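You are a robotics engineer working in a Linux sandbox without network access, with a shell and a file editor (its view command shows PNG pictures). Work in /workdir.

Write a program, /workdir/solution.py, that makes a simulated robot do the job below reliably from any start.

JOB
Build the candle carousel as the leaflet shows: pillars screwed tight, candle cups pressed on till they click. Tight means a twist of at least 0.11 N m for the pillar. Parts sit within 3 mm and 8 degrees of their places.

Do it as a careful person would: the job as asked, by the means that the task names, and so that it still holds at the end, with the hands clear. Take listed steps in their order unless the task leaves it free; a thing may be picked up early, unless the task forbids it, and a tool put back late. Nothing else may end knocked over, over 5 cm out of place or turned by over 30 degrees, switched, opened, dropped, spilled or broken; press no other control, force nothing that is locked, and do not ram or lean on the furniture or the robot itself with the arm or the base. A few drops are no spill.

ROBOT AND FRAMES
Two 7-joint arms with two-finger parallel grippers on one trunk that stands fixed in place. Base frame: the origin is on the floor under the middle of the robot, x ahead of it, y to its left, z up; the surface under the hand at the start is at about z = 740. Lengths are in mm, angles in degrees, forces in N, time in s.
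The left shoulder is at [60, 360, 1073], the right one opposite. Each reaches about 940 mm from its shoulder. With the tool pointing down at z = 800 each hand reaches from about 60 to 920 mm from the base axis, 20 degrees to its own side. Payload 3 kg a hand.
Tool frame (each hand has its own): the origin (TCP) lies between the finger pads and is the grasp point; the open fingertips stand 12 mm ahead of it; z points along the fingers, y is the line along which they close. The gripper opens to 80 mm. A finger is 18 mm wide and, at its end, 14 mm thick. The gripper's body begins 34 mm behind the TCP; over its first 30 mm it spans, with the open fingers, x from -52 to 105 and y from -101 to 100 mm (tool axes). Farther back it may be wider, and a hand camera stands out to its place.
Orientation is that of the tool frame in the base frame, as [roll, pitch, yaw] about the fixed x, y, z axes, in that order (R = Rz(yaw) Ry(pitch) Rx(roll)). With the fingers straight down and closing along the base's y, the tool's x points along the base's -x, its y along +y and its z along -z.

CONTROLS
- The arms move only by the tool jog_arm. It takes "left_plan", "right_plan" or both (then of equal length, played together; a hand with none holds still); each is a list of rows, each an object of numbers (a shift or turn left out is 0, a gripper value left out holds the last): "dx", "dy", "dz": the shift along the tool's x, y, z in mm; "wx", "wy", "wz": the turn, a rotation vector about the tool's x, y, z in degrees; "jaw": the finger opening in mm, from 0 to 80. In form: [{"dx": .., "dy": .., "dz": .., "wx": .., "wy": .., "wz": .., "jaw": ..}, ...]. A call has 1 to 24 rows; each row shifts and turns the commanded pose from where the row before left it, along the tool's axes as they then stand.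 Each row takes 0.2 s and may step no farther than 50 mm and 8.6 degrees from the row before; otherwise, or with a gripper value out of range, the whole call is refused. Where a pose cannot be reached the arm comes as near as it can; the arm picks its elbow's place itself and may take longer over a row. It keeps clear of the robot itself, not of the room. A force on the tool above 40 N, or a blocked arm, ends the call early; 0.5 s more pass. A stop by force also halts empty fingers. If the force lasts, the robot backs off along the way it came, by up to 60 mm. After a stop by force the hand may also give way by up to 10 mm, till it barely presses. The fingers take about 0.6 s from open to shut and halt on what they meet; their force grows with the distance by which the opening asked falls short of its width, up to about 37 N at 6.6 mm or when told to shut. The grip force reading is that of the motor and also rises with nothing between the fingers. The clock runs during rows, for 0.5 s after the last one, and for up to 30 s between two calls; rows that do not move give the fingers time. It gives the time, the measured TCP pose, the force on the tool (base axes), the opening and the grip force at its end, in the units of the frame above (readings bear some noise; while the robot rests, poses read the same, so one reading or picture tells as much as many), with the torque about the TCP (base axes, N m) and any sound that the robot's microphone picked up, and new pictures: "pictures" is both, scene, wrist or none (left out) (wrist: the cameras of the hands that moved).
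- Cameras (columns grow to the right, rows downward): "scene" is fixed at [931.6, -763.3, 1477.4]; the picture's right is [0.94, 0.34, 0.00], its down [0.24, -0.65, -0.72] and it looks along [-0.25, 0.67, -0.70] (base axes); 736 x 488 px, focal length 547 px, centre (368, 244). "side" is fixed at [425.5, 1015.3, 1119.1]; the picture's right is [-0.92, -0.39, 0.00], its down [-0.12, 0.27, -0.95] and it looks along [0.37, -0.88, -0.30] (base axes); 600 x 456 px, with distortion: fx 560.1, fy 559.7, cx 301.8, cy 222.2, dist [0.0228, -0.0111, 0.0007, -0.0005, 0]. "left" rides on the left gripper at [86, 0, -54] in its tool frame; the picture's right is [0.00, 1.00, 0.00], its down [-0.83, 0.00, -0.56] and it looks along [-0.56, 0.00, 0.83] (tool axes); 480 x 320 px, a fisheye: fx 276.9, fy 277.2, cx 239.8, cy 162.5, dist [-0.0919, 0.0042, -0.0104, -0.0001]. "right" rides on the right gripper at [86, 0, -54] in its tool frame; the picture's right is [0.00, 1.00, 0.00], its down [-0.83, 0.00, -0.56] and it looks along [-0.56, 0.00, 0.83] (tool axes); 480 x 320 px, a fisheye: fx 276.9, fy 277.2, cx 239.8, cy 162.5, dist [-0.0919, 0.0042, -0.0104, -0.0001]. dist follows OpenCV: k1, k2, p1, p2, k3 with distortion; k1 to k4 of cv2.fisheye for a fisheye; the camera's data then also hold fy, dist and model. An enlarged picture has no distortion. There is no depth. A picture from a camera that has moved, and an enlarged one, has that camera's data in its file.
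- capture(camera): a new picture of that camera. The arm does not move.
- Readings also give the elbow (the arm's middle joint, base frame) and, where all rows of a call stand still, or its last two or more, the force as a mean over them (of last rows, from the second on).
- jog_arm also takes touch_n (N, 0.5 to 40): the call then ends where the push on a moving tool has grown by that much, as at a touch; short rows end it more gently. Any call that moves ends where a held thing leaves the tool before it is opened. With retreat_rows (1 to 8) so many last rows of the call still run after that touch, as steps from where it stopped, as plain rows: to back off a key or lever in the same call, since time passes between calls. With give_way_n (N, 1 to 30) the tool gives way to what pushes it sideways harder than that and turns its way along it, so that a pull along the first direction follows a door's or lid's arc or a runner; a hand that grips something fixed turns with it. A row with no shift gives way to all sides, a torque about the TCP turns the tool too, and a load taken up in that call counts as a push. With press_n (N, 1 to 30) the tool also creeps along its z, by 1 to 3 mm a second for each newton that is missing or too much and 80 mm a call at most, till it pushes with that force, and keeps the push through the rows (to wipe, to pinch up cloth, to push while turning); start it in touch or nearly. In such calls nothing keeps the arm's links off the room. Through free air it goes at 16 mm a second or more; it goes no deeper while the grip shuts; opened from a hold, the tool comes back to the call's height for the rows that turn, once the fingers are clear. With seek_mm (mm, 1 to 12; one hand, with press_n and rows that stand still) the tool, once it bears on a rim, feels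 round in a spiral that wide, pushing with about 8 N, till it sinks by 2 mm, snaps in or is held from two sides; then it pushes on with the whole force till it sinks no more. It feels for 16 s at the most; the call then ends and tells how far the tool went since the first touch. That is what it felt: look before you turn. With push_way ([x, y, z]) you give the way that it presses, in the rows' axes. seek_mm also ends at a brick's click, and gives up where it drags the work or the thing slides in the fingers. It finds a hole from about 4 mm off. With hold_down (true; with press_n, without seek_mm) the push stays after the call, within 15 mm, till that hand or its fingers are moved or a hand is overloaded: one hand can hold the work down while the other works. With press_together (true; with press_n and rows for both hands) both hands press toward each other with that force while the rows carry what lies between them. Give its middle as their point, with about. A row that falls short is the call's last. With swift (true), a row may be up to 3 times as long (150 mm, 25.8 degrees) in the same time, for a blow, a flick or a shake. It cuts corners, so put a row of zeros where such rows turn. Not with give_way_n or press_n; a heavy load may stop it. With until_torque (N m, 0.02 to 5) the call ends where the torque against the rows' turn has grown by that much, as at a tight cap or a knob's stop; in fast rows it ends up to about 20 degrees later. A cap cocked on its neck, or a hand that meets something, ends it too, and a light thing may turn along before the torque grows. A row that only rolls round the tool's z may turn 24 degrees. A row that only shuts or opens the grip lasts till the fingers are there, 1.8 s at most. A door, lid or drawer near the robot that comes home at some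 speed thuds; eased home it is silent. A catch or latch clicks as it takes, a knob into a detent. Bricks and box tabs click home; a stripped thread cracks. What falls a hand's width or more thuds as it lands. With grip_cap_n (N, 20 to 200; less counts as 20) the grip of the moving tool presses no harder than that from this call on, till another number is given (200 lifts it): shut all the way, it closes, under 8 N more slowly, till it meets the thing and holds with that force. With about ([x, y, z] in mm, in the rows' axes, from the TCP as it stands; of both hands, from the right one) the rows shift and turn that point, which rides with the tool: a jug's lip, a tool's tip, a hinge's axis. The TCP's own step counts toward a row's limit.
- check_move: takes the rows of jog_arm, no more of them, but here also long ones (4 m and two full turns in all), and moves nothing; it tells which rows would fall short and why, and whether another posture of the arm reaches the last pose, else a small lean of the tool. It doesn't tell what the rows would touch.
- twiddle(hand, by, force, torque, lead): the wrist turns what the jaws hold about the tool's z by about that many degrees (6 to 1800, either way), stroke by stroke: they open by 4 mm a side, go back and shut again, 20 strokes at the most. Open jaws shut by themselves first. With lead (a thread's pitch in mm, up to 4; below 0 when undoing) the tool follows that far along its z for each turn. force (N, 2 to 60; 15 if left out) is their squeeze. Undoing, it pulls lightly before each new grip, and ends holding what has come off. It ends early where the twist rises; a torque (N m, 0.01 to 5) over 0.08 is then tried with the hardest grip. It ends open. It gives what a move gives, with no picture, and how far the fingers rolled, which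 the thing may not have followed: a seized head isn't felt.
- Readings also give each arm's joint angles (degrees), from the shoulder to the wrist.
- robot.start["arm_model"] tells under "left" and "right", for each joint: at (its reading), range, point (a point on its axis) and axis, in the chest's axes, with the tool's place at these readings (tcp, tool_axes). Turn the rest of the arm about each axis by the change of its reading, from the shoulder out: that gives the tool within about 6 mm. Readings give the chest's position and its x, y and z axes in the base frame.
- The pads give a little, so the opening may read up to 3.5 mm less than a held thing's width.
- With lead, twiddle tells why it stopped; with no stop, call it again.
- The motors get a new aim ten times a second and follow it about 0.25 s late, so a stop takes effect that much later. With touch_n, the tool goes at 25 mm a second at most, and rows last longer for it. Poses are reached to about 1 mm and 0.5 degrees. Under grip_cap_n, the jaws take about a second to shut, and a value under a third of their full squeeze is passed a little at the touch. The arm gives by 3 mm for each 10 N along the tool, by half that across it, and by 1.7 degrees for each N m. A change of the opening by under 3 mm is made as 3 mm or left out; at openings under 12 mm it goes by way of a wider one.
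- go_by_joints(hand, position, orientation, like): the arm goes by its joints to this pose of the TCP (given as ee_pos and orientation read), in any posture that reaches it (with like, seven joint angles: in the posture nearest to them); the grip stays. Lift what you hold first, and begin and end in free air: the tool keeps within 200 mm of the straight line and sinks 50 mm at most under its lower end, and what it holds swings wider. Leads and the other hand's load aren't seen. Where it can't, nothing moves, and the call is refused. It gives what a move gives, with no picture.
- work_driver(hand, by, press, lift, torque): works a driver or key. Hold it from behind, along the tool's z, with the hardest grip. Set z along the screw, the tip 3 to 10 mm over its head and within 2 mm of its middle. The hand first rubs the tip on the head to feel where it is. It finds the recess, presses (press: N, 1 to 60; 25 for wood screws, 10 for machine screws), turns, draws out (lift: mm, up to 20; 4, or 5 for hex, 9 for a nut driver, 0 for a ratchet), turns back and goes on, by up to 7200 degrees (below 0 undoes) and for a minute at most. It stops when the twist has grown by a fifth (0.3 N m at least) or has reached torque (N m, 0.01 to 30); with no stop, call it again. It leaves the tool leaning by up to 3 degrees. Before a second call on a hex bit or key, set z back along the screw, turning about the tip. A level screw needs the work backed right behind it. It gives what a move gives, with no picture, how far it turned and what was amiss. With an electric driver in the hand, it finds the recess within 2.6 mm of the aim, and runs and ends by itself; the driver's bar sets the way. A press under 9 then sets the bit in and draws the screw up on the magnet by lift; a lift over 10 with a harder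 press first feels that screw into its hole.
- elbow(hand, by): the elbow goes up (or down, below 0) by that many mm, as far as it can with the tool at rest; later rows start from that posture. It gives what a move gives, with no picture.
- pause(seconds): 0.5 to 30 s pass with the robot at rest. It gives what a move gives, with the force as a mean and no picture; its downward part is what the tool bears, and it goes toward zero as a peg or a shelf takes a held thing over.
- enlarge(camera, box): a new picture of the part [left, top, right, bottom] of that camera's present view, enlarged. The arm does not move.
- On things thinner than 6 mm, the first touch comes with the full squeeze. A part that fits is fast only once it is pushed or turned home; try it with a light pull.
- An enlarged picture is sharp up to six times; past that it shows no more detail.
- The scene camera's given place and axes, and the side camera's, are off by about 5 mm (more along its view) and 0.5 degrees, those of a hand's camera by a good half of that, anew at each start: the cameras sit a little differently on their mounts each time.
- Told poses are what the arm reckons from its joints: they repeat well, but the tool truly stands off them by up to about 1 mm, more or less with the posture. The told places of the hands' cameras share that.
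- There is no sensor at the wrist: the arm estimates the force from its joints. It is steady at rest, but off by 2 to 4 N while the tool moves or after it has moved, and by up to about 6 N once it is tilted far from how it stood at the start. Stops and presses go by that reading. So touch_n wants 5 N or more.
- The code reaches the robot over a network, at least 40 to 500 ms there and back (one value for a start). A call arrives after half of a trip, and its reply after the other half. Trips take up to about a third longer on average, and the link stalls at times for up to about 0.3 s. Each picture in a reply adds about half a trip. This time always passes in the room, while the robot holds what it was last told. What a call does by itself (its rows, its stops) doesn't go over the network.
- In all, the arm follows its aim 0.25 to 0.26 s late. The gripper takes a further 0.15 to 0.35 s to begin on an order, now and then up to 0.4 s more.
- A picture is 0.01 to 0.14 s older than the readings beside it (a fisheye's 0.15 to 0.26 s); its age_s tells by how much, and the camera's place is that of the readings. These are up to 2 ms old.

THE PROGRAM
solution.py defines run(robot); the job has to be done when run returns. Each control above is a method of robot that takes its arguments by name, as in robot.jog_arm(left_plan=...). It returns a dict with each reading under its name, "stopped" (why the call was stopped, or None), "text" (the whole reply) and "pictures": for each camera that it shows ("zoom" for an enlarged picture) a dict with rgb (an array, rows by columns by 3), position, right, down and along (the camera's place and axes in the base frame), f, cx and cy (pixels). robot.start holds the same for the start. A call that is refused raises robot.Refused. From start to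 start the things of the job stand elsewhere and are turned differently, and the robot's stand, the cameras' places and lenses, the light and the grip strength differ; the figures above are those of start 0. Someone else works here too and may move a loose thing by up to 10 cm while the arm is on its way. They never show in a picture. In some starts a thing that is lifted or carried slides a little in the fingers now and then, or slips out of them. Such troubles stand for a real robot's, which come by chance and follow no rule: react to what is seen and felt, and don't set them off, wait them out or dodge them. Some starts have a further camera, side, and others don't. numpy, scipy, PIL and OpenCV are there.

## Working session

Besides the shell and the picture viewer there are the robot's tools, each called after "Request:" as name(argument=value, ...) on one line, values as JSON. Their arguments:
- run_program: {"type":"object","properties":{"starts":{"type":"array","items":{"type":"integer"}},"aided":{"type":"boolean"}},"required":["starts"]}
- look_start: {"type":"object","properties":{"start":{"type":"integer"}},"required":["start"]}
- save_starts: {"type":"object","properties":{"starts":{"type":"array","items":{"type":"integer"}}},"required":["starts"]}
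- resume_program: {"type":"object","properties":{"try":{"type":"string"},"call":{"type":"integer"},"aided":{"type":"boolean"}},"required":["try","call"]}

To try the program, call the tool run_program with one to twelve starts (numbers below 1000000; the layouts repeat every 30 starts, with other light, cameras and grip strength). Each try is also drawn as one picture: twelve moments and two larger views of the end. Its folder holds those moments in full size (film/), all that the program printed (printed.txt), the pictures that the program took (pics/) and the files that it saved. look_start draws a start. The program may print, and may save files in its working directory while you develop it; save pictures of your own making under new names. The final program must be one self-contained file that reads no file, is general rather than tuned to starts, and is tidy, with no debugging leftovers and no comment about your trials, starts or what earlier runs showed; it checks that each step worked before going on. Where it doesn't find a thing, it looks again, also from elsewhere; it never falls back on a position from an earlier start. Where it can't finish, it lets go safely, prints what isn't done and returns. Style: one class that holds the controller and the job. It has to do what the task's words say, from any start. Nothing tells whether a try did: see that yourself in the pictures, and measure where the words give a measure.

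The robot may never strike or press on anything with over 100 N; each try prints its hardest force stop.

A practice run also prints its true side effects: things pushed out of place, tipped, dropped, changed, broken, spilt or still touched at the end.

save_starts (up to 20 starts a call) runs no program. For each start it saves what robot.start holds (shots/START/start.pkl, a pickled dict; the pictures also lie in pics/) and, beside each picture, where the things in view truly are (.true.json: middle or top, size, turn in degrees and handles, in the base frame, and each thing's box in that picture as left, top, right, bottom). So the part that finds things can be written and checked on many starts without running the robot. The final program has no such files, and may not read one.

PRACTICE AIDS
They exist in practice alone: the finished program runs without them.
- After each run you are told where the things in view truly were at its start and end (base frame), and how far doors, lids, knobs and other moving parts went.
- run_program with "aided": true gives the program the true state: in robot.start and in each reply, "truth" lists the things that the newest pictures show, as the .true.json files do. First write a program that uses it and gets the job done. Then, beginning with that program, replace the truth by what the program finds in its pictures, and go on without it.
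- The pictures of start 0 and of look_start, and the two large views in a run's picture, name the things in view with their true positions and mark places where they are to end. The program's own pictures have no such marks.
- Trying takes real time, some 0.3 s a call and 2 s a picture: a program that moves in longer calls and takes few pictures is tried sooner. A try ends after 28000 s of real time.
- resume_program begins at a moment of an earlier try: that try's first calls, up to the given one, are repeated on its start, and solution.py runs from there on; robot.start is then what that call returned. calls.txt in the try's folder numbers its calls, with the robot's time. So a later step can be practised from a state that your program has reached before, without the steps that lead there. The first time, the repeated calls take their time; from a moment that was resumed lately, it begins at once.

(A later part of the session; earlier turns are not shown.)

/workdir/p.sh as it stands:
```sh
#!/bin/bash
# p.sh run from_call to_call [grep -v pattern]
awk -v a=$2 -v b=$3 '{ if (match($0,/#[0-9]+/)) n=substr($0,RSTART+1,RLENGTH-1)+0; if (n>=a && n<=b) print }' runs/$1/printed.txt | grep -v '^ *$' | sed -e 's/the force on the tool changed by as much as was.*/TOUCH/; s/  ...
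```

Request:
run_program(starts=[60,77,63,61], aided=true)

```text
start 60: the program ran to its end; ended at 279 s after 106 calls; force stops 0; side effects: carousel pillar is still touched; picture: runs/016_start60/film.png
truly, at the start (base frame, mm): carousel base middle [673.0, -16.0, 761.0], turned 176.0 degrees; carousel platter middle [708.0, 209.0, 825.0], turned 103.0 degrees; dog figure middle [706.0, -363.0, 763.0], turned 32.0 degrees; doghouse figure middle [859.0, -418.0, 762.0], turned 158.0 degrees; fir tree figure middle [706.0, -300.0, 766.0], turned -66.0 degrees; crossbeam middle [650.0, 417.0, 746.0], turned -113.0 degrees; fan wheel middle [837.0, 426.0, 765.0], turned -32.0 degrees; red candle middle [787.0, -199.0, 786.0], turned -94.0 degrees; red candle middle [785.0, -241.0, 786.0], turned -94.0 degrees; red candle middle [782.0, -282.0, 786.0], turned -94.0 degrees; red candle middle [779.0, -324.0, 786.0], turned -94.0 degrees; pillar middle [776.0, -372.0, 819.0], turned -4.0 degrees; pillar middle [773.0, -422.0, 819.0], turned -4.0 degrees; candle cup middle [697.0, -230.0, 754.0], turned 150.0 degrees; candle cup middle [620.0, -188.0, 754.0], turned 42.0 degrees; candle cup middle [579.0, -253.0, 754.0], turned 61.0 degrees
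truly, at the end (base frame, mm): carousel base middle [661.0, -3.0, 761.0], turned 169.0 degrees; carousel platter middle [708.0, 209.0, 825.0], turned 103.0 degrees; dog figure middle [706.0, -363.0, 763.0], turned 32.0 degrees; doghouse figure middle [859.0, -418.0, 762.0], turned 158.0 degrees; fir tree figure middle [706.0, -300.0, 766.0], turned -66.0 degrees; crossbeam middle [650.0, 417.0, 746.0], turned -113.0 degrees; fan wheel middle [837.0, 426.0, 765.0], turned -32.0 degrees; red candle middle [787.0, -199.0, 786.0], turned -94.0 degrees; red candle middle [785.0, -241.0, 786.0], turned -94.0 degrees; red candle middle [782.0, -283.0, 786.0], turned -94.0 degrees; red candle middle [779.0, -324.0, 786.0], turned -94.0 degrees; pillar middle [730.0, -17.0, 832.0], turned 5.0 degrees; pillar middle [591.0, 6.0, 860.0], turned 37.0 degrees; candle cup middle [697.0, -230.0, 754.0], turned 150.0 degrees; candle cup middle [620.0, -188.0, 754.0], turned 42.0 degrees; candle cup middle [579.0, -253.0, 754.0], turned 61.0 degrees

start 77: the program ran to its end; ended at 594 s after 216 calls; force stops 0; side effects: carousel kennel is still touched; picture: runs/016_start77/film.png
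truly, at the start (base frame, mm): carousel base middle [761.0, 9.0, 761.0], turned -81.0 degrees; carousel platter middle [660.0, 205.0, 825.0], turned 92.0 degrees; dog figure middle [629.0, -219.0, 763.0], turned 34.0 degrees; doghouse figure middle [688.0, -257.0, 762.0], turned 5.0 degrees; fir tree figure middle [679.0, -495.0, 766.0], turned 31.0 degrees; crossbeam middle [638.0, 364.0, 746.0], turned -63.0 degrees; fan wheel middle [866.0, 400.0, 765.0], turned 73.0 degrees; red candle middle [789.0, -178.0, 786.0], turned -90.0 degrees; red candle middle [789.0, -220.0, 786.0], turned -90.0 degrees; red candle middle [789.0, -262.0, 786.0], turned -90.0 degrees; red candle middle [789.0, -304.0, 786.0], turned -90.0 degrees; pillar middle [789.0, -352.0, 819.0], turned 0.0 degrees; pillar middle [789.0, -402.0, 819.0], turned 0.0 degrees; candle cup middle [571.0, 86.0, 754.0], turned 96.0 degrees; candle cup middle [627.0, -413.0, 754.0], turned -155.0 degrees; candle cup middle [852.0, -293.0, 754.0], turned -86.0 degrees
truly, at the end (base frame, mm): carousel base middle [657.0, -21.0, 761.0], turned -174.0 degrees; carousel platter middle [657.0, -21.0, 849.0], turned -94.0 degrees; dog figure middle [629.0, -219.0, 763.0], turned 34.0 degrees; doghouse figure middle [450.0, -539.0, 1076.0], turned -45.0 degrees; fir tree figure middle [669.0, -6.0, 796.0], turned -155.0 degrees; crossbeam middle [638.0, 364.0, 746.0], turned -63.0 degrees; fan wheel middle [866.0, 400.0, 765.0], turned 73.0 degrees; red candle middle [789.0, -178.0, 786.0], turned -90.0 degrees; red candle middle [789.0, -220.0, 786.0], turned -90.0 degrees; red candle middle [789.0, -262.0, 786.0], turned -90.0 degrees; red candle middle [789.0, -304.0, 786.0], turned -90.0 degrees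; pillar middle [727.0, -13.0, 832.0], turned 22.0 degrees; pillar middle [588.0, -29.0, 832.0], turned 45.0 degrees; candle cup middle [571.0, 86.0, 754.0], turned 96.0 degrees; candle cup middle [627.0, -413.0, 754.0], turned -155.0 degrees; candle cup middle [852.0, -293.0, 754.0], turned -86.0 degrees

start 63: the program ran to its end; ended at 143 s after 64 calls; force stops 0; side effects: none; picture: runs/016_start63/film.png
truly, at the start (base frame, mm): carousel base middle [737.0, 87.0, 761.0], turned -88.0 degrees; carousel platter middle [652.0, 346.0, 825.0], turned 18.0 degrees; dog figure middle [668.0, -257.0, 763.0], turned -21.0 degrees; doghouse figure middle [912.0, -233.0, 762.0], turned -167.0 degrees; fir tree figure middle [678.0, -186.0, 766.0], turned 17.0 degrees; crossbeam middle [651.0, 572.0, 746.0], turned 96.0 degrees; fan wheel middle [849.0, 314.0, 765.0], turned -82.0 degrees; red candle middle [795.0, -111.0, 786.0], turned -89.0 degrees; red candle middle [796.0, -153.0, 786.0], turned -89.0 degrees; red candle middle [796.0, -195.0, 786.0], turned -89.0 degrees; red candle middle [797.0, -237.0, 786.0], turned -89.0 degrees; pillar middle [798.0, -285.0, 819.0], turned 1.0 degrees; pillar middle [799.0, -335.0, 819.0], turned 1.0 degrees; candle cup middle [594.0, -77.0, 754.0], turned 11.0 degrees; candle cup middle [585.0, 185.0, 754.0], turned -167.0 degrees; candle cup middle [676.0, -97.0, 754.0], turned -66.0 degrees
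truly, at the end (base frame, mm): carousel base middle [699.0, 43.0, 761.0], turned -167.0 degrees; carousel platter middle [652.0, 346.0, 825.0], turned 18.0 degrees; dog figure middle [668.0, -257.0, 763.0], turned -21.0 degrees; doghouse figure middle [912.0, -233.0, 762.0], turned -167.0 degrees; fir tree figure middle [678.0, -186.0, 766.0], turned 17.0 degrees; crossbeam middle [651.0, 572.0, 746.0], turned 96.0 degrees; fan wheel middle [849.0, 314.0, 765.0], turned -82.0 degrees; red candle middle [795.0, -111.0, 786.0], turned -89.0 degrees; red candle middle [796.0, -153.0, 786.0], turned -89.0 degrees; red candle middle [796.0, -195.0, 786.0], turned -89.0 degrees; red candle middle [797.0, -237.0, 786.0], turned -89.0 degrees; pillar middle [767.0, 59.0, 835.0], turned -46.0 degrees; pillar middle [799.0, -335.0, 819.0], turned 1.0 degrees; candle cup middle [594.0, -77.0, 754.0], turned 11.0 degrees; candle cup middle [585.0, 185.0, 754.0], turned -167.0 degrees; candle cup middle [676.0, -97.0, 754.0], turned -66.0 degrees

start 61: the program ran to its end; ended at 630 s after 252 calls; force stops 0; side effects: none; picture: runs/016_start61/film.png
truly, at the start (base frame, mm): carousel base middle [790.0, 4.0, 761.0], turned -95.0 degrees; carousel platter middle [689.0, 190.0, 825.0], turned -90.0 degrees; dog figure middle [623.0, -60.0, 763.0], turned 1.0 degrees; doghouse figure middle [670.0, -357.0, 762.0], turned 108.0 degrees; fir tree figure middle [779.0, -467.0, 766.0], turned 161.0 degrees; crossbeam middle [615.0, 252.0, 746.0], turned -90.0 degrees; fan wheel middle [821.0, 369.0, 765.0], turned -9.0 degrees; red candle middle [829.0, -163.0, 786.0], turned -93.0 degrees; red candle middle [827.0, -205.0, 786.0], turned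 -93.0 degrees; red candle middle [825.0, -247.0, 786.0], turned -93.0 degrees; red candle middle [823.0, -289.0, 786.0], turned -93.0 degrees; pillar middle [820.0, -337.0, 819.0], turned -3.0 degrees; pillar middle [818.0, -387.0, 819.0], turned -3.0 degrees; candle cup middle [628.0, 44.0, 754.0], turned -145.0 degrees; candle cup middle [922.0, -233.0, 754.0], turned 150.0 degrees; candle cup middle [641.0, -455.0, 754.0], turned -16.0 degrees
truly, at the end (base frame, mm): carousel base middle [671.0, -117.0, 761.0], turned 172.0 degrees; carousel platter middle [671.0, -117.0, 849.0], turned 140.0 degrees; dog figure middle [677.0, -561.0, 763.0], turned -60.0 degrees; doghouse figure middle [702.0, -375.0, 762.0], turned -91.0 degrees; fir tree figure middle [726.0, -151.0, 770.0], turned -148.0 degrees; crossbeam middle [615.0, 252.0, 746.0], turned -90.0 degrees; fan wheel middle [821.0, 369.0, 765.0], turned -9.0 degrees; red candle middle [829.0, -163.0, 786.0], turned -93.0 degrees; red candle middle [827.0, -205.0, 786.0], turned -93.0 degrees; red candle middle [825.0, -247.0, 786.0], turned -93.0 degrees; red candle middle [823.0, -289.0, 786.0], turned -93.0 degrees; pillar middle [740.0, -127.0, 832.0], turned 11.0 degrees; pillar middle [602.0, -107.0, 832.0], turned 8.0 degrees; candle cup middle [628.0, 44.0, 754.0], turned -145.0 degrees; candle cup middle [922.0, -233.0, 754.0], turned 150.0 degrees; candle cup middle [641.0, -455.0, 754.0], turned -16.0 degrees
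```

```bash
cd /workdir; ./p.sh 016_start60 48 300 ; echo; ./p.sh 016_start63 54 300
```

```text
#48 t115 fit base Z q0.54 (660.3 -29.5 740.0 | 10.2 l0.1) d [-0.5 0.8 -0. ] err -1.7 0.5 yaw 0.2
#48 t115 fit pillar held Z q0.42 (731.1 -17.9 793.9 | -65.4 l0.1) d [ 0. -0.1 -0. ] 
 #51 right {'touch_n': 6} [729.6, -18.1, 883.4] F [0.9, 0.7, 4.2] Mz 0.2 w 18.2 row 7: TOUCH
#51 t121 touch 3.0 off [0.6 0.3] [-0. 0.5] az -110 joints [27.0, 48.8, 0.0, 72.4, 0.3, 58.6, -43.5]
 #52 right {'press_n': 6} [729.6, -18.1, 883.4] F [0.9, 0.4, 6.5] Mz 0.19 w 18.2
 #64 twiddle [729.7, -16.8, 880.1] fingers rolled: 110.0 strokes: 3 stopped: the twist at the wrist rose to the torque asked for
 #69 right {'press_n': 9} [730.2, -16.1, 880.9] F [-3.5, -1.3, 11.1] Mz 0.14 w 18.4
 #70 twiddle [729.9, -17.3, 881.1] fingers rolled: 1.0 strokes: 2 stopped: the twist at the wrist rose to the torque asked for
#70 t187 release pillar (730.2 -16.4 763.0 | -64.9 l0.2)
#74 t192 fit base W q0.18 (659.4 -6.6 740.0 | -5.5 l0.1) d [-0.9 22.9 -0. ] err -1.6 -3.6 yaw 5.5
#74 t192 fit base W q0.42 (660.1 -4.1 740.0 | -6.7 l0.1) d [ 0.6 2.5 -0. ] err -0.9 -1.1 yaw 4.3
#75 t192 ===== pillar cpu 38
#75 t192 PICK pillar right score 19.4 az -139 tilt 0 (772.8 -422.1 748.0 | -93.8 l0.0)
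#78 t200 fit pillar W q0.48 (772.2 -422.6 748.0 | -93.8 l0.0) d [-0.6 -0.5 0. ] err -0.8 -0.6
#81 t206 fit pillar held Z q0.51 (772.2 -422.1 748.0 | -93.8 l0.0) d [ 0. 0.4 -0. ] 
#81 t206 opening 18.2 joints [0.2, 42.9, -6.4, 85.7, 5.5, 51.7, -49.1]
#84 t214 fit base W q0.31 (660.3 -4.4 740.0 | -7.6 l0.1) d [ 0.2 -0.3 0. ] err -0.7 -1.4 yaw 3.4
#84 t214 fit pillar held W q0.39 (588.9 3.7 807.0 | -51.8 l0.3) d [-0.3 -0.2 0. ] 
#86 t217 fit base Z q0.54 (660.4 -4.6 740.0 | -7.5 l0.1) d [ 0.1 -0.1 0. ] err -0.6 -1.6 yaw 3.5
#86 t217 fit pillar held Z q0.41 (589.9 5.5 793.6 | -52.7 l0.1) d [ 0.3 -0.1 0. ] 
 #88 right {'touch_n': 6} [590.4, 5.8, 892.6] F [-0.1, 0.9, 3.8] Mz 0.07 w 18.2 row 5: TOUCH
#88 t220 touch 12.1 off [-0.4 0.1] [-0.1 0.5] az -98 joints [27.8, 29.1, 7.4, 105.6, -5.1, 45.7, -44.5]
 #89 right {'press_n': 6} [590.4, 5.8, 892.6] F [0.0, 1.0, 4.5] Mz 0.07 w 18.2
#92 t226 fit base Z q0.55 (660.2 -4.5 740.0 | -7.5 l0.1) d [-0.1 0.1 -0. ] err -0.8 -1.5 yaw 3.5
#92 t226 fit pillar held Z q0.38 (589.3 4.8 793.8 | -52.7 l0.1) d [-0.5 -0.4 0. ] 
 #94 right {'touch_n': 6} [590.4, 5.7, 892.6] F [0.7, 0.6, 2.5] Mz 0.08 w 18.2 row 4: TOUCH
#94 t230 touch 12.1 off [-0.6 -0.5] [-0.5 -0.2] az -98 joints [27.6, 29.1, 7.6, 105.6, -5.2, 45.7, -44.4]
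 #95 right {'press_n': 6} [590.5, 5.9, 892.6] F [0.0, 0.1, 7.0] Mz 0.08 w 18.2
 #96 right {'press_n': 8, 'seek_mm': 4} [591.5, 5.9, 891.5] F [-3.6, 1.1, 10.4] Mz -0.03 w 18.2 ['the right tool went since the first touch: [1.0, 0.2, -1.1]']
#98 t252 glide calls 2 err [0.1 0. 0. ] [26.9, 27.8, 8.4, 105.1, -5.3, 47.5, -43.7]
#100 t253 fit base Z q0.52 (660.4 -4.5 740.0 | -7.5 l0.1) d [ 0.2 0.1 -0. ] err -0.6 -1.5 yaw 3.5
#100 t253 fit pillar held Z q0.34 (591.3 5.7 794.0 | -52.4 l0.3) d [0.5 1.2 0. ] 
 #102 right {'touch_n': 6} [591.3, 5.1, 891.3] F [0.3, -0.3, 2.7] Mz 0.1 w 18.2 row 5: TOUCH
#102 t257 touch 10.7 off [ 1.1 -0.4] [1.5 0.2] az -97 joints [26.9, 29.1, 8.3, 105.9, -6.2, 45.1, -44.0]
 #103 right {'press_n': 6} [591.1, 5.3, 891.3] F [-0.8, -0.7, 5.8] Mz 0.05 w 18.2
 #104 right {'press_n': 8, 'seek_mm': 4} [591.6, 5.5, 891.2] F [-0.5, 2.0, 9.3] Mz -0.02 w 18.2 ['the right tool went since the first touch: [0.4, 0.1, -0.1]']
#106 t279 glide calls 2 err [-0.7 0.2 -0.3] [26.5, 27.8, 9.0, 105.3, -6.7, 47.5, -43.3]
#106 t279 !!!!! the pillar does not go into its place
#106 t279 ===== end cpu 43

 #56 right {'touch_n': 6} [767.6, 59.0, 884.2] F [-0.6, -1.1, 1.0] Mz -0.05 w 18.3 row 8: TOUCH
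#56 t134 touch 2.8 off [ 0.9 -0. ] [ 0.6 -0.2] az -151 joints [30.8, 60.5, -0.3, 54.0, 0.3, 55.3, 1.2]
 #57 right {'press_n': 6} [767.7, 59.0, 884.2] F [-1.5, -1.8, 5.3] Mz -0.04 w 18.3
 #59 right {} [767.4, 59.6, 879.7] F [-0.6, -1.0, -1.2] Mz -0.14 w 31.4 ['right hand out of reach, approached as far as the arm can: row 2 (row 2: the arm is stretched; short by 1.0 mm and 5
 #60 right {} [767.0, 59.2, 879.9] F [1.2, -1.4, -1.9] Mz 0.02 w 31.4 ['right hand out of reach, approached as far as the arm can: row 1 (row 1: the arm is stretched; short by 4.0 mm and 4.0
 #61 right {} [766.4, 59.3, 880.6] F [0.5, -0.5, 0.6] Mz 0.04 w 31.4 ['right hand out of reach, approached as far as the arm can: row 1 (row 1: the arm is stretched; short by 4.0 mm and 4.0 
#61 t139 glide calls 3 err [-1.2 -1. -2.4] [30.7, 74.1, 0.0, 27.8, -0.2, 74.1, 1.4]
#61 t139 !!!!! the right hand does not reach its goal
 #63 right {} [764.1, 58.1, 920.1] F [-0.9, -1.5, -0.4] Mz -0.19 w 31.4 ['right hand out of reach, approached as far as the arm can: row 1 (row 1: the arm is stretched; short by 5.0 mm and 0
#64 t143 glide calls 3 err [-1.4 -1.6 0.1] [30.4, 72.7, 1.3, 24.6, -1.4, 78.7, 1.6]
 raise RuntimeError(f'the {hand} hand does not reach its goal')
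RuntimeError: the right hand does not reach its goal
During handling of the above exception, another exception occurred:
Traceback (most recent call last):
 File "solution.py", line 1228, in run
 try: main(c)
 ~~~~^^^
 File "solution.py", line 1242, in main
 c.lift(40); c.survey()
 ~~~~~~^^^^
 File "solution.py", line 940, in lift
 self.glide(self.active, [shift(z=height) @ self.aims[self.active]], 5 + height / 8)
 ~~~~~~~~~~^^^^^^^^^^^^^^^^^^^^^^^^^^^^^^^^^^^^^^^^^^^^^^^^^^^^^^^^^^^^^^^^^^^^^^^^^
 File "solution.py", line 1212, in glide
 try: return super().glide(hand,poses,*a,**k)
 ~~~~~~~~~~~~~^^^^^^^^^^^^^^^^^^^
 File "solution.py", line 669, in glide
 raise RuntimeError(f'the {hand} hand does not reach its goal')
RuntimeError: the right hand does not reach its goal
#64 t143 ===== end cpu 38
```

```bash
cd /workdir; ./p.sh 016_start77 50 300 'fit.*held W\|opening\|TOUCH' | grep -v "fit \(leaf\|fan\|rack\|cup\|beam\)"
```

```text
#51 t137 fit base Z q0.49 (660.6 -29.2 740.0 | 14.6 l0.1) d [-0.2 0.7 0. ] err -0.4 -0.2 yaw 0.6
#51 t137 fit pillar held Z q0.40 (730.0 -13.4 794.7 | -60.8 l0.0) d [-0.6 -0.4 0. ] 
#54 t144 touch 2.9 off [ 0.9 -0.7] [ 0.8 -0.4] az -106 joints [18.5, 50.8, 13.2, 69.9, -11.7, 60.5, -41.7]
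 #55 right {'press_n': 6} [731.5, -11.5, 884.5] F [-2.0, -1.2, 7.0] Mz -0.1 w 18.3
#58 t150 glide calls 2 err [ 0.1 -0. 0.3] [18.5, 50.6, 13.3, 70.6, -11.7, 60.2, -41.6]
 #68 twiddle [731.1, -12.6, 881.0] fingers rolled: 110.0 strokes: 3 stopped: the twist at the wrist rose to the torque asked for
 #73 right {'press_n': 9} [730.9, -11.2, 880.3] F [-2.7, -1.2, 8.6] Mz 0.1 w 18.6
 #74 twiddle [730.1, -11.4, 880.3] fingers rolled: 1.0 strokes: 2 stopped: the twist at the wrist rose to the torque asked for
#74 t216 release pillar (730.1 -11.9 762.9 | -60.3 l0.0)
#78 t221 fit base W q0.43 (659.6 -20.3 740.0 | 9.5 l0.1) d [-0.9 8.9 0. ] err -0.4 -0.3 yaw 2.5
#78 t221 fit base W q0.41 (659.8 -20.1 740.0 | 7.8 l0.1) d [0.1 0.2 0. ] err -0.2 -0.1 yaw 0.8
#79 t221 ===== pillar cpu 39
#79 t221 PICK pillar right score 19.4 az -136 tilt 0 (788.2 -403.3 748.0 | -90.7 l0.0)
#81 t231 glide calls 1 err [ 1.7 -0.2 -0.1] [-6.7, 41.5, 4.4, 79.1, -3.4, 59.7, -46.0]
#82 t231 fit pillar W q0.44 (788.8 -402.2 748.0 | -90.7 l0.0) d [0.6 1.2 0. ] err -0.2 -0.2
#84 t238 glide calls 2 err [-0.2 0.3 0.6] [-6.6, 45.3, 4.3, 81.1, -3.7, 53.4, -45.8]
#86 t240 fit pillar held Z q0.31 (788.7 -401.2 748.0 | -90.7 l0.0) d [-0.1 1. 0. ] 
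#88 t248 glide calls 1 err [-1.7 -0.5 0.3] [13.4, 23.2, 19.6, 110.6, -9.9, 47.3, -44.7]
#89 t248 fit base W q0.48 (659.6 -20.5 740.0 | 7.0 l0.1) d [-0.2 -0.4 -0. ] err -0.4 -0.5 yaw -0.0
#90 t251 glide calls 1 err [-1.8 -0.1 0. ] [14.0, 24.5, 19.2, 110.8, -10.5, 45.9, -43.2]
#91 t251 fit base Z q0.65 (659.7 -20.7 740.0 | 6.8 l0.1) d [ 0.1 -0.2 -0. ] err -0.3 -0.7 yaw -0.2
#91 t251 fit pillar held Z q0.38 (588.1 -29.5 794.1 | -53.0 l0.2) d [ 0.4 -0.5 -0. ] 
#94 t258 touch 2.8 off [-0.9 -0.2] [-1.3 0. ] az -98 joints [14.6, 27.7, 18.3, 111.2, -12.0, 42.5, -42.3]
 #95 right {'press_n': 6} [588.3, -29.4, 884.4] F [-2.8, 0.8, 8.2] Mz 0.09 w 18.3
#98 t264 glide calls 2 err [ 0.3 0.6 -0.4] [15.0, 28.1, 18.1, 110.6, -12.4, 43.0, -41.9]
 #108 twiddle [588.2, -28.8, 880.6] fingers rolled: 116.0 strokes: 3 stopped: the twist at the wrist rose to the torque asked for
 #113 right {'press_n': 9} [588.8, -28.2, 880.5] F [-2.6, 0.5, 6.4] Mz 0.11 w 18.6
 #114 twiddle [587.8, -28.4, 880.6] fingers rolled: 2.0 strokes: 2 stopped: the twist at the wrist rose to the torque asked for
#114 t330 release pillar (588.3 -29.1 762.9 | -53.0 l0.2)
#118 t335 fit base W q0.48 (656.7 -21.3 740.0 | 6.0 l0.1) d [-3. -0.7 0. ] err -0.3 -0.3 yaw 0.0
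#118 t335 fit base W q0.49 (656.6 -21.3 740.0 | 6.0 l0.1) d [-0. -0. -0.] err -0.4 -0.3 yaw -0.0
#119 t335 ===== platter cpu 45
#119 t335 PICK platter left score 19.4 az 122 tilt 0 (662.2 202.9 740.0 | 92.2 l0.0)
#124 t352 fit platter W q0.49 (661.0 205.6 740.0 | 92.5 l0.0) d [-1.2 2.7 0. ] err 1.0 0.6 yaw 0.5
#127 t359 fit platter held Z q0.57 (661.4 206.2 740.0 | 92.4 l0.0) d [0.4 0.6 0. ] 
#130 t366 fit base W q0.37 (658.3 -21.0 740.0 | 6.2 l0.1) d [ 1.7 0.3 -0. ] err 1.3 -0.0 yaw 0.2
#132 t370 fit base Z q0.00 (658.3 -21.0 740.0 | 6.2 l0.1) d [0. 0. 0.] err 1.3 -0.0 yaw 0.2
#132 t370 fit platter held Z q0.27 (658.2 -21.3 804.7 | 66.1 l0.3) d [ 0.3 -0. 0. ] 
#135 t378 touch -0.0 off [-0.7 -0.1] [-0.5 -0.4] az 97 joints [22.8, 38.4, 12.3, 85.8, -8.9, 57.4, -46.0]
 #136 left {'press_n': 6} [658.8, -21.9, 921.4] F [-0.9, 0.0, 5.2] Mz 0.3 w 7.8
#136 t379 release platter (658.2 -21.3 764.0 | 66.1 l0.3)
#139 t385 glide calls 2 err [ 0.3 -0.1 -0.3] [22.5, 35.4, 12.9, 83.8, -8.2, 62.3, -46.4]
#140 t385 ===== tree cpu 50
#140 t385 PICK platter left score 19.4 az 66 tilt 0 (658.4 -21.1 764.0 | 66.2 l0.1)
#143 t394 fit platter W q0.50 (657.9 -21.1 764.0 | 65.7 l0.1) d [-0.4 -0. 0. ] err 0.9 -0.1 yaw 0.7
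#146 t401 fit platter held Z q0.57 (658.2 -21.2 764.0 | 65.7 l0.1) d [ 0.3 -0. 0. ] 
#147 t406 release platter (657.8 -20.4 764.0 | 126.3 l0.3)
#150 t410 fit platter W q0.44 (657.8 -20.4 764.0 | 125.8 l0.3) d [0. 0. 0.] err 0.8 0.6 yaw 0.8
#150 t410 PICK tree right score 13.5 az -120 tilt -30 (679.5 -496.3 740.0 | 0.0 l0.0)
#157 t429 fit tree W q0.60 (678.7 -495.0 740.0 | 0.0 l0.0) d [-0.8 1.2 0. ] err -0.3 -0.0
#160 t436 fit tree held Z q0.21 (680.6 -492.3 740.0 | 0.0 l0.0) d [1.9 2.7 0. ] 
#163 t443 fit base W q0.38 (656.1 -22.1 740.0 | 6.2 l0.1) d [-2.2 -1. 0. ] err -0.9 -1.1 yaw 0.2
#165 t449 fit platter Z q0.26 (656.5 -22.8 764.0 | 125.9 l0.3) d [ 0.9 -1.3 -0. ] err -0.5 -1.8 yaw 0.9
#165 t449 fit tree held Z q0.23 (659.2 -54.4 798.1 | 35.7 l0.4) d [0.2 0.4 0. ] 
#168 t456 touch 1.8 off [0.5 0.6] [0.3 1.3] az -84 joints [14.1, 43.2, 9.6, 100.7, 41.4, 35.9, -109.5]
 #169 right {'press_n': 6} [661.2, -57.7, 796.1] F [-0.9, 3.5, 5.1] Mz 0.08 w 22.3
#169 t457 release tree (660.1 -55.6 772.3 | 36.2 l0.6)
#172 t463 glide calls 2 err [0.6 0.6 0.3] [14.1, 37.8, 9.2, 102.5, 39.7, 38.8, -106.5]
#173 t463 ===== house cpu 61
#174 t469 glide calls 1 err [0.3 1.2 1.4] [16.6, 24.7, -12.7, 119.6, 24.7, 33.0, -75.2]
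#175 t469 fit house W q0.47 (688.1 -256.8 740.0 | -175.1 l0.0) d [0.2 2.3 0. ] err 0.1 0.2 yaw 179.9
#178 t475 fit house W q0.52 (687.4 -257.4 740.0 | -176.0 l0.0) d [-0.8 -0.6 0. ] err -0.6 -0.4 yaw 179.0
#179 t475 fit house Z q0.25 (687.4 -257.0 740.0 | 3.0 l0.0) d [0.1 0.4 0. ] err -0.6 0.0 yaw -2.0
#179 t475 fit house Z q0.26 (687.4 -257.0 740.0 | 3.1 l0.0) d [-0. -0. 0.] err -0.6 0.0 yaw -1.9
#179 t475 PICK platter right score 19.3 az -174 tilt 0 (656.5 -22.8 764.0 | 125.9 l0.3)
#182 t496 glide calls 2 err [1.1 1.2 0.2] [47.0, 30.9, -21.3, 91.1, 12.5, 60.4, 16.2]
#183 t496 fit platter W q0.38 (656.8 -20.4 764.0 | 126.4 l0.3) d [0.3 2.4 0. ] err -0.2 0.6 yaw 0.4
#186 t503 fit platter held Z q0.43 (656.9 -19.9 764.0 | 126.9 l0.3) d [ 0.1 0.4 -0. ] 
#188 t510 release platter (657.5 -22.8 764.0 | -94.4 l0.3)
#191 t514 fit platter W q0.35 (657.5 -22.8 764.0 | -96.7 l0.3) d [-0. -0. 0.] err 0.5 -1.8 yaw -2.7
#191 t514 PICK house right score 15.9 az -42 tilt 0 (687.4 -257.0 740.0 | 3.1 l0.0)
#194 t524 fit house W q0.51 (687.8 -258.0 740.0 | 4.4 l0.0) d [ 0.4 -1. 0. ] err -0.2 -1.0 yaw -0.6
#196 t531 !!!!! the fingers missed the house
#199 t540 glide calls 2 err [0.3 1.4 1.2] [24.1, 1.2, -20.9, 112.5, 0.1, 66.5, 3.4]
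#201 t548 glide calls 1 err [-0.4 -0.9 1.7] [-3.7, 0.9, 6.8, 112.8, 0.2, 66.3, 2.7]
#204 t558 glide calls 2 err [1. 1.1 0.8] [13.9, 9.7, -11.3, 122.8, -0.5, 13.8, -175.9]
#209 t571 fit base W q0.25 (658.4 -22.0 740.0 | 6.3 l0.1) d [ 2.3 0.1 -0. ] err 1.4 -1.0 yaw 0.3
#209 t571 fit house W q0.08 (1176.8 -270.3 740.0 | 120.0 l0.0) d [ 0.8 -3.3 0. ] 
#210 t571 fit house Z q0.00 (1176.8 -270.3 740.0 | 120.0 l0.0) d [0. 0. 0.] 
#210 t571 fit house Z q0.00 (1176.8 -270.3 740.0 | 120.0 l0.0) d [0. 0. 0.] 
#210 t571 fit dog W q0.22 (627.5 -220.7 740.0 | 34.8 l0.0) d [0.4 2.2 0. ] err 0.2 -0.5 yaw 0.8
#210 t571 ===== house cpu 91
 #213 left {} [830.1, 88.4, 937.9] F [-0.1, -0.5, -1.6] Mz 0.19 w 16.8 ['left hand out of reach, approached as far as the arm can: row 22 (row 22: the arm is stretched; short by 33.0 mm and 
 #214 left {} [830.2, 88.4, 938.1] F [-0.2, -0.3, -1.5] Mz 0.18 w 16.8 ['left hand out of reach, approached as far as the arm can: row 1 (row 1: the arm is stretched; short by 42.0 mm and 1.
 #215 left {} [830.2, 87.7, 937.5] F [-0.8, -0.2, -1.2] Mz 0.18 w 16.8 ['left hand out of reach, approached as far as the arm can: row 1 (row 1: the arm is stretched; short by 42.0 mm and 1.
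 #216 left {} [830.2, 87.9, 937.4] F [-0.4, -0.3, -1.0] Mz 0.01 w 16.8 ['left hand out of reach, approached as far as the arm can: row 1 (row 1: the arm is stretched; short by 42.0 mm and 1.
#216 t594 glide calls 4 err [-406.6 358.2 72.4] [15.7, 68.7, 11.6, 30.1, -10.2, 78.2, -157.5]
#216 t594 !!!!! the left hand does not reach its goal
#216 t594 ===== end cpu 91
```

```bash
cd /workdir; ./p.sh 016_start61 68 300 'fit.*held W\|TOUCH\|glide calls' | grep -v "fit \(leaf\|fan\|rack\|cup\|beam\)" | grep -v "fit pillar\|press_n.: 9" | cut -c1-170 | head -75
```

```text
#68 t164 fit base Z q0.53 (672.6 -89.2 740.0 | 11.9 l0.1) d [0.3 0.4 0. ] err -0.4 -0.2 yaw -0.1
#71 t170 touch 3.2 off [ 0.3 -1.1] [ 0.4 -1.2] az -108 joints [18.7, 46.3, 5.5, 77.0, -5.2, 56.9, -46.9]
 #72 right {'press_n': 6} [743.3, -75.5, 884.7] F [1.0, 0.1, 6.3] Mz 0.23 w 18.0
 #85 twiddle [742.1, -75.9, 880.1] fingers rolled: 110.0 strokes: 3 stopped: the twist at the wrist rose to the torque asked for
 #91 twiddle [743.7, -76.0, 880.7] fingers rolled: 1.0 strokes: 2 stopped: the twist at the wrist rose to the torque asked for
#91 t236 release pillar (742.3 -75.9 763.3 | -62.9 l0.3)
#95 t241 fit base W q0.45 (673.2 -91.5 740.0 | 12.9 l0.1) d [ 0.6 -2.3 -0. ] err -0.8 -0.5 yaw 0.9
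#95 t241 fit base W q0.45 (673.2 -91.5 740.0 | 13.5 l0.1) d [-0. -0. -0.] err -0.8 -0.5 yaw 1.5
#96 t241 ===== pillar cpu 44
#96 t241 PICK pillar right score 19.4 az -138 tilt 0 (816.7 -387.2 748.0 | -92.8 l0.0)
#102 t255 opening 18.0 joints [-2.1, 51.3, 0.0, 70.0, 0.1, 58.8, -44.3]
#105 t262 fit base W q0.47 (673.4 -91.1 740.0 | 13.0 l0.1) d [0.2 0.5 0. ] err -0.6 -0.1 yaw 1.0
#107 t264 fit base Z q0.26 (673.3 -91.4 740.0 | 13.0 l0.1) d [-0.1 -0.4 -0. ] err -0.7 -0.4 yaw 1.0
#109 t268 touch 11.8 off [ 0.3 -0.8] [ 0.1 -0.3] az -107 joints [13.7, 22.6, 11.4, 116.4, -6.7, 41.6, -43.5]
 #110 right {'press_n': 6} [604.3, -108.6, 893.6] F [-1.2, 0.2, 5.3] Mz 0.08 w 18.0
#114 t274 fit base Z q0.31 (672.9 -91.4 740.0 | 13.0 l0.1) d [-0.3 0. -0. ] err -1.1 -0.4 yaw 1.0
#117 t279 touch 3.0 off [0.4 0.4] [-0.6 0.3] az -107 joints [13.5, 23.5, 11.6, 116.6, -6.6, 40.4, -44.1]
 #118 right {'press_n': 6} [603.8, -108.9, 884.8] F [-0.6, 0.5, 6.4] Mz 0.03 w 18.0
 #130 twiddle [603.4, -107.5, 878.4] fingers rolled: 87.0 strokes: 3 stopped: the twist at the wrist rose to the torque asked for
 #136 twiddle [603.8, -106.8, 881.1] fingers rolled: 12.0 strokes: 2
 #137 twiddle [603.9, -107.7, 880.9] fingers rolled: 3.0 strokes: 2 stopped: the twist at the wrist rose to the torque asked for
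 #143 twiddle [602.4, -106.1, 881.5] fingers rolled: 1.0 strokes: 2 stopped: the twist at the wrist rose to the torque asked for
#143 t375 release pillar (603.3 -107.0 762.9 | -61.8 l0.2)
#147 t380 fit base W q0.19 (671.9 -114.0 740.0 | -2.3 l0.1) d [ -1.1 -22.6 -0. ] err 0.9 3.0 yaw 5.7
#147 t380 fit base W q0.52 (670.3 -116.5 740.0 | -3.9 l0.1) d [-1.6 -2.5 -0. ] err -0.7 0.5 yaw 4.1
#148 t380 ===== platter cpu 50
#148 t380 PICK platter left score 19.0 az 120 tilt 0 (690.1 190.8 740.0 | 30.0 l0.0)
#152 t393 fit platter W q0.54 (688.0 190.5 740.0 | 30.4 l0.0) d [-2.1 -0.3 0. ] err -1.0 0.5 yaw 0.4
#155 t399 fit platter held Z q0.57 (687.1 189.8 740.0 | 29.8 l0.0) d [-0.9 -0.7 0. ] 
#155 t399 opening 7.8 joints [2.0, 29.9, 14.5, 104.3, -9.8, 46.9, -38.5]
#159 t408 fit base W q0.39 (670.3 -116.8 740.0 | -4.1 l0.1) d [ 0. -0.3 -0. ] err -0.7 0.2 yaw 3.9
#161 t411 fit base Z q0.00 (670.3 -116.8 740.0 | -4.1 l0.1) d [0. 0. 0.] err -0.7 0.2 yaw 3.9
#161 t411 fit platter held Z q0.33 (670.1 -116.6 805.5 | 11.5 l0.4) d [-0.3 -0.3 -0. ] 
#164 t418 touch -0.1 off [0.1 0.1] [0.5 0.2] az 101 joints [27.4, 53.6, 18.3, 60.3, -16.1, 68.2, -34.2]
 #165 left {'press_n': 6} [670.5, -116.7, 921.6] F [-0.3, 1.6, 4.1] Mz -0.1 w 7.8
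#165 t419 release platter (671.0 -116.6 763.9 | 11.0 l0.4)
#169 t424 ===== tree cpu 54
#169 t424 PICK platter right score 19.3 az -169 tilt -0 (670.3 -116.8 764.0 | 10.9 l0.1)
#176 t446 fit platter W q0.45 (670.2 -117.2 764.0 | 10.7 l0.1) d [-0. -0.4 -0. ] err -0.8 -0.2 yaw 0.7
#179 t452 fit platter held Z q0.53 (670.1 -116.0 764.0 | 10.4 l0.1) d [-0.1 1.2 0. ] 
#179 t452 opening 7.8 joints [15.9, 28.4, 6.7, 101.9, -4.3, 50.1, 13.8]
#180 t457 release platter (670.3 -116.4 764.0 | 111.2 l0.3)
#183 t460 fit platter W q0.43 (670.3 -116.4 764.0 | 110.0 l0.3) d [ 0. -0. 0.] err -0.7 0.6 yaw 0.0
#183 t460 PICK tree right score 13.5 az -105 tilt -30 (779.5 -467.3 740.0 | -0.0 l0.0)
#186 t468 fit tree W q0.60 (779.1 -465.9 740.0 | -0.0 l0.0) d [-0.4 1.4 0. ] err 0.1 1.1
#190 t475 fit tree held Z q0.23 (779.7 -464.3 740.0 | -0.0 l0.0) d [0.6 1.5 0. ] 
#190 t475 opening 21.7 joints [-30.5, 60.2, 22.5, 78.3, 14.5, 46.6, -103.6]
#193 t482 fit base W q0.40 (670.0 -117.5 740.0 | -4.3 l0.1) d [-0.3 -0.7 -0. ] err -1.0 -0.5 yaw 3.7
#195 t487 fit platter Z q0.37 (670.1 -117.6 764.0 | 109.8 l0.3) d [ 0.1 -0.6 0. ] err -0.9 -0.6 yaw -0.2
#195 t487 fit tree held Z q0.33 (664.8 -150.3 800.2 | 4.6 l0.2) d [0.2 0.3 0. ] 
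#198 t492 touch 2.1 off [0.6 0.3] [ 0.9 -0.1] az -101 joints [-16.1, 43.2, 33.1, 113.8, 19.4, 19.4, -89.9]
 #199 right {'press_n': 6} [665.3, -153.6, 797.0] F [-1.6, 1.3, 6.5] Mz -0.22 w 21.7
#199 t494 release tree (665.3 -151.3 772.8 | 4.6 l0.3)
#203 t499 ===== house cpu 68
#205 t505 fit house W q0.49 (670.4 -356.1 740.0 | -72.5 l0.0) d [0.3 2.5 0. ] err 0.4 0.9 yaw 179.5
#208 t510 fit house W q0.42 (668.9 -356.7 740.0 | -71.1 l0.0) d [-1.5 -0.6 0. ] err -1.1 0.3 yaw -179.1
#209 t510 fit house Z q0.31 (669.3 -357.1 740.0 | 108.7 l0.0) d [ 0.4 -0.4 0. ] err -0.7 -0.1 yaw 0.7
#209 t510 fit house Z q0.31 (669.3 -357.1 740.0 | 108.7 l0.0) d [0. 0. 0.] err -0.7 -0.1 yaw 0.7
#209 t510 PICK platter right score 19.3 az 170 tilt -0 (670.1 -117.6 764.0 | 109.8 l0.3)
#213 t531 fit platter W q0.47 (670.0 -116.7 764.0 | 110.7 l0.3) d [-0.1 0.9 -0. ] err -1.0 -0.7 yaw -0.3
#216 t538 fit platter held Z q0.47 (670.3 -117.0 764.0 | 111.0 l0.3) d [ 0.3 -0.3 -0. ] 
#216 t538 opening 7.4 joints [17.3, 28.0, 5.1, 102.4, -3.4, 49.5, 33.3]
#218 t544 release platter (670.9 -117.6 764.0 | -99.9 l0.4)
#221 t548 fit platter W q0.36 (670.9 -117.6 764.0 | -97.7 l0.4) d [0. 0. 0.] err -0.1 -0.6 yaw 2.3
#221 t548 PICK house right score 19.3 az 109 tilt 0 (669.3 -357.1 740.0 | 108.7 l0.0)
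#226 t563 fit house W q0.53 (670.3 -359.0 740.0 | 107.9 l0.0) d [ 1. -1.9 0. ] err 0.3 -2.0 yaw -0.1
#229 t570 fit house held Z q0.43 (669.9 -359.4 740.0 | 107.9 l0.0) d [-0.4 -0.4 0. ] 
#229 t570 opening 19.8 joints [10.0, 39.5, -9.6, 111.4, 12.1, 30.1, 64.4]
#235 t585 touch -0.1 off [0. 0.] [ 0.2 -0.8] az -91 joints [-19.1, 45.0, 18.6, 103.2, -23.4, 35.5, -75.3]
#235 t585 release house (700.9 -374.4 740.0 | -91.7 l0.4)
#237 t589 PICK house right score 13.0 az -92 tilt -36 (700.9 -374.4 740.0 | -91.7 l0.4)
#240 t594 !!!!! the tree is no longer where it was
#252 t630 fit base W q0.33 (670.1 -116.4 740.0 | -7.5 l0.1) d [0.1 1.1 0. ] err -0.9 0.6 yaw 0.5
#252 t630 fit house W q0.51 (701.3 -375.6 740.0 | -91.8 l0.4) d [ 0.5 -1.3 0. ] err -0.7 -0.6 yaw -0.8
#252 t630 fit dog W q0.35 (675.9 -559.4 740.0 | -61.1 l0.3) d [-0.2 -0.7 -0. ] err -0.1 -0.2 yaw -1.1
```

View /workdir/runs/016_start61/film.png

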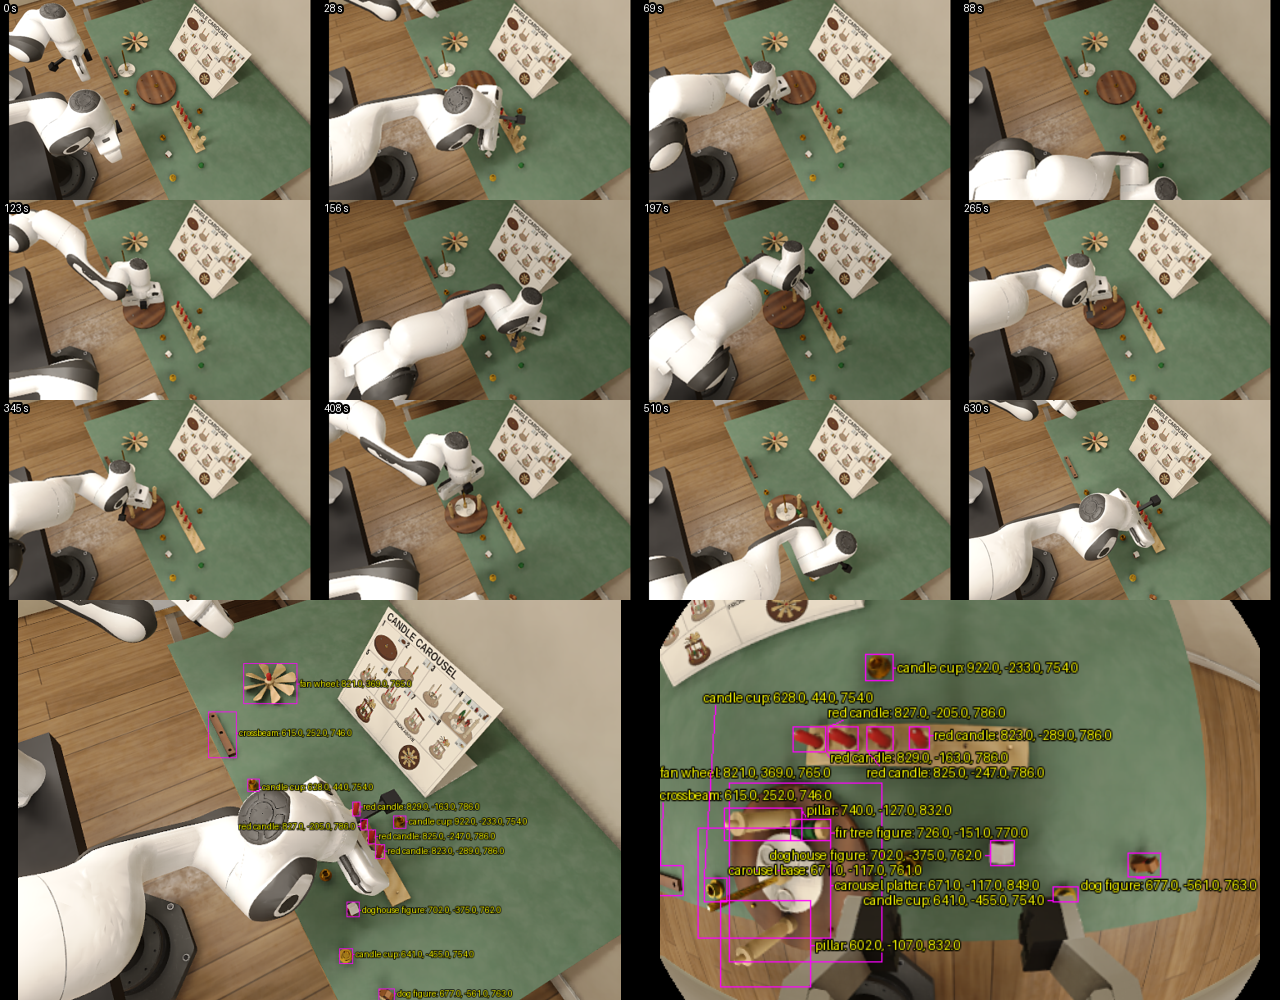

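```bash
cd /workdir; ls runs/016_start61 | grep ov_ | tr '\n' ' ' | cut -c1-1500; ls runs/016_start61/pics/*.png | tail -42 | xargs -n1 basename | tr '\n' ' '
```

```text
ov_016_base1.jpg ov_016_beam5.jpg ov_016_cup6.jpg ov_016_cup7.jpg ov_016_cup8.jpg ov_016_cup9.jpg ov_016_dog12.jpg ov_016_fan3.jpg ov_016_house11.jpg ov_016_leaflet0.jpg ov_016_platter2.jpg ov_016_rack4.jpg ov_016_tree10.jpg ov_017_base1.jpg ov_018_platter2.jpg ov_019_fan3.jpg ov_020_house11.jpg ov_021_dog12.jpg ov_026_dog12.jpg ov_029_dog12.jpg ov_032_dog12.jpg ov_044_base1.jpg ov_047_base1.jpg ov_054_base1.jpg ov_060_pillar13.jpg ov_063_pillar13.jpg ov_066_base1.jpg ov_066_pillar13.jpg ov_068_base1.jpg ov_068_pillar13.jpg ov_095_base1.jpg ov_099_pillar14.jpg ov_102_pillar14.jpg ov_105_base1.jpg ov_105_pillar14.jpg ov_107_base1.jpg ov_107_pillar14.jpg ov_114_base1.jpg ov_114_pillar14.jpg ov_147_base1.jpg ov_152_platter2.jpg ov_155_platter2.jpg ov_159_base1.jpg ov_159_platter2.jpg ov_161_base1.jpg ov_161_platter2.jpg ov_176_platter2.jpg ov_179_platter2.jpg ov_183_platter2.jpg ov_186_tree10.jpg ov_190_tree10.jpg ov_193_base1.jpg ov_193_tree10.jpg ov_195_platter2.jpg ov_195_tree10.jpg ov_205_house11.jpg ov_208_house11.jpg ov_209_house11.jpg ov_213_platter2.jpg ov_216_platter2.jpg ov_221_platter2.jpg ov_226_house11.jpg ov_229_house11.jpg ov_233_house11.jpg ov_252_base1.jpg ov_252_beam5.jpg ov_252_cup6.jpg ov_252_cup7.jpg ov_252_cup8.jpg ov_252_cup9.jpg ov_252_dog12.jpg ov_252_fan3.jpg ov_252_house11.jpg ov_252_leaflet0.jpg ov_252_rack4.jpg 
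070_left.png 078_right.png 081_zoom.png 085_right.png 088_zoom.png 120_right.png 121_right.png 125_right.png 128_zoom.png 131_right.png 134_zoom.png 141_zoom.png 179_right.png 180_right.png 185_left.png 188_zoom.png 193_left.png 195_zoom.png 203_left.png 211_right.png 214_zoom.png 219_right.png 222_right.png 226_zoom.png 230_right.png 232_zoom.png 240_right.png 242_right.png 243_zoom.png 246_right.png 247_zoom.png 251_right.png 255_zoom.png 260_right.png 265_right.png 269_zoom.png 273_right.png 280_right.png 285_right.png 287_left.png 290_right.png 293_left.png 
```

```bash
cd /workdir/runs/016_start61; python3 ../../mont.py ../../pics/m0.png 3 1 ov_190_tree10.jpg ov_195_tree10.jpg pics/240_right.png pics/251_right.png pics/255_zoom.png pics/260_right.png; cat ../../mont.py; python3 -c "
from PIL import Image;print(Image.open('../../pics/m0.png').size)"
```

```text
import sys, numpy as np
from PIL import Image, ImageDraw
out=sys.argv[1]; cols=int(sys.argv[2]); sc=float(sys.argv[3]); fs=sys.argv[4:]
ims=[Image.open(f).convert('RGB') for f in fs]
ims=[i.resize((int(i.width*sc),int(i.height*sc)),Image.LANCZOS) if sc!=1 else i for i in ims]
w=max(i.width for i in ims);h=max(i.height for i in ims)
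rows=(len(ims)+cols-1)//cols
M=Image.new('RGB',(w*cols,h*rows))
for k,i in enumerate(ims):
    ImageDraw.Draw(i).text((3,3),'/'.join(fs[k].split('/')[-3:]).replace('/pics','').replace('.png',''),fill=(255,255,0))
    M.paste(i,(k%cols*w,k//cols*h))
M.save(out)
(1440, 960)
```

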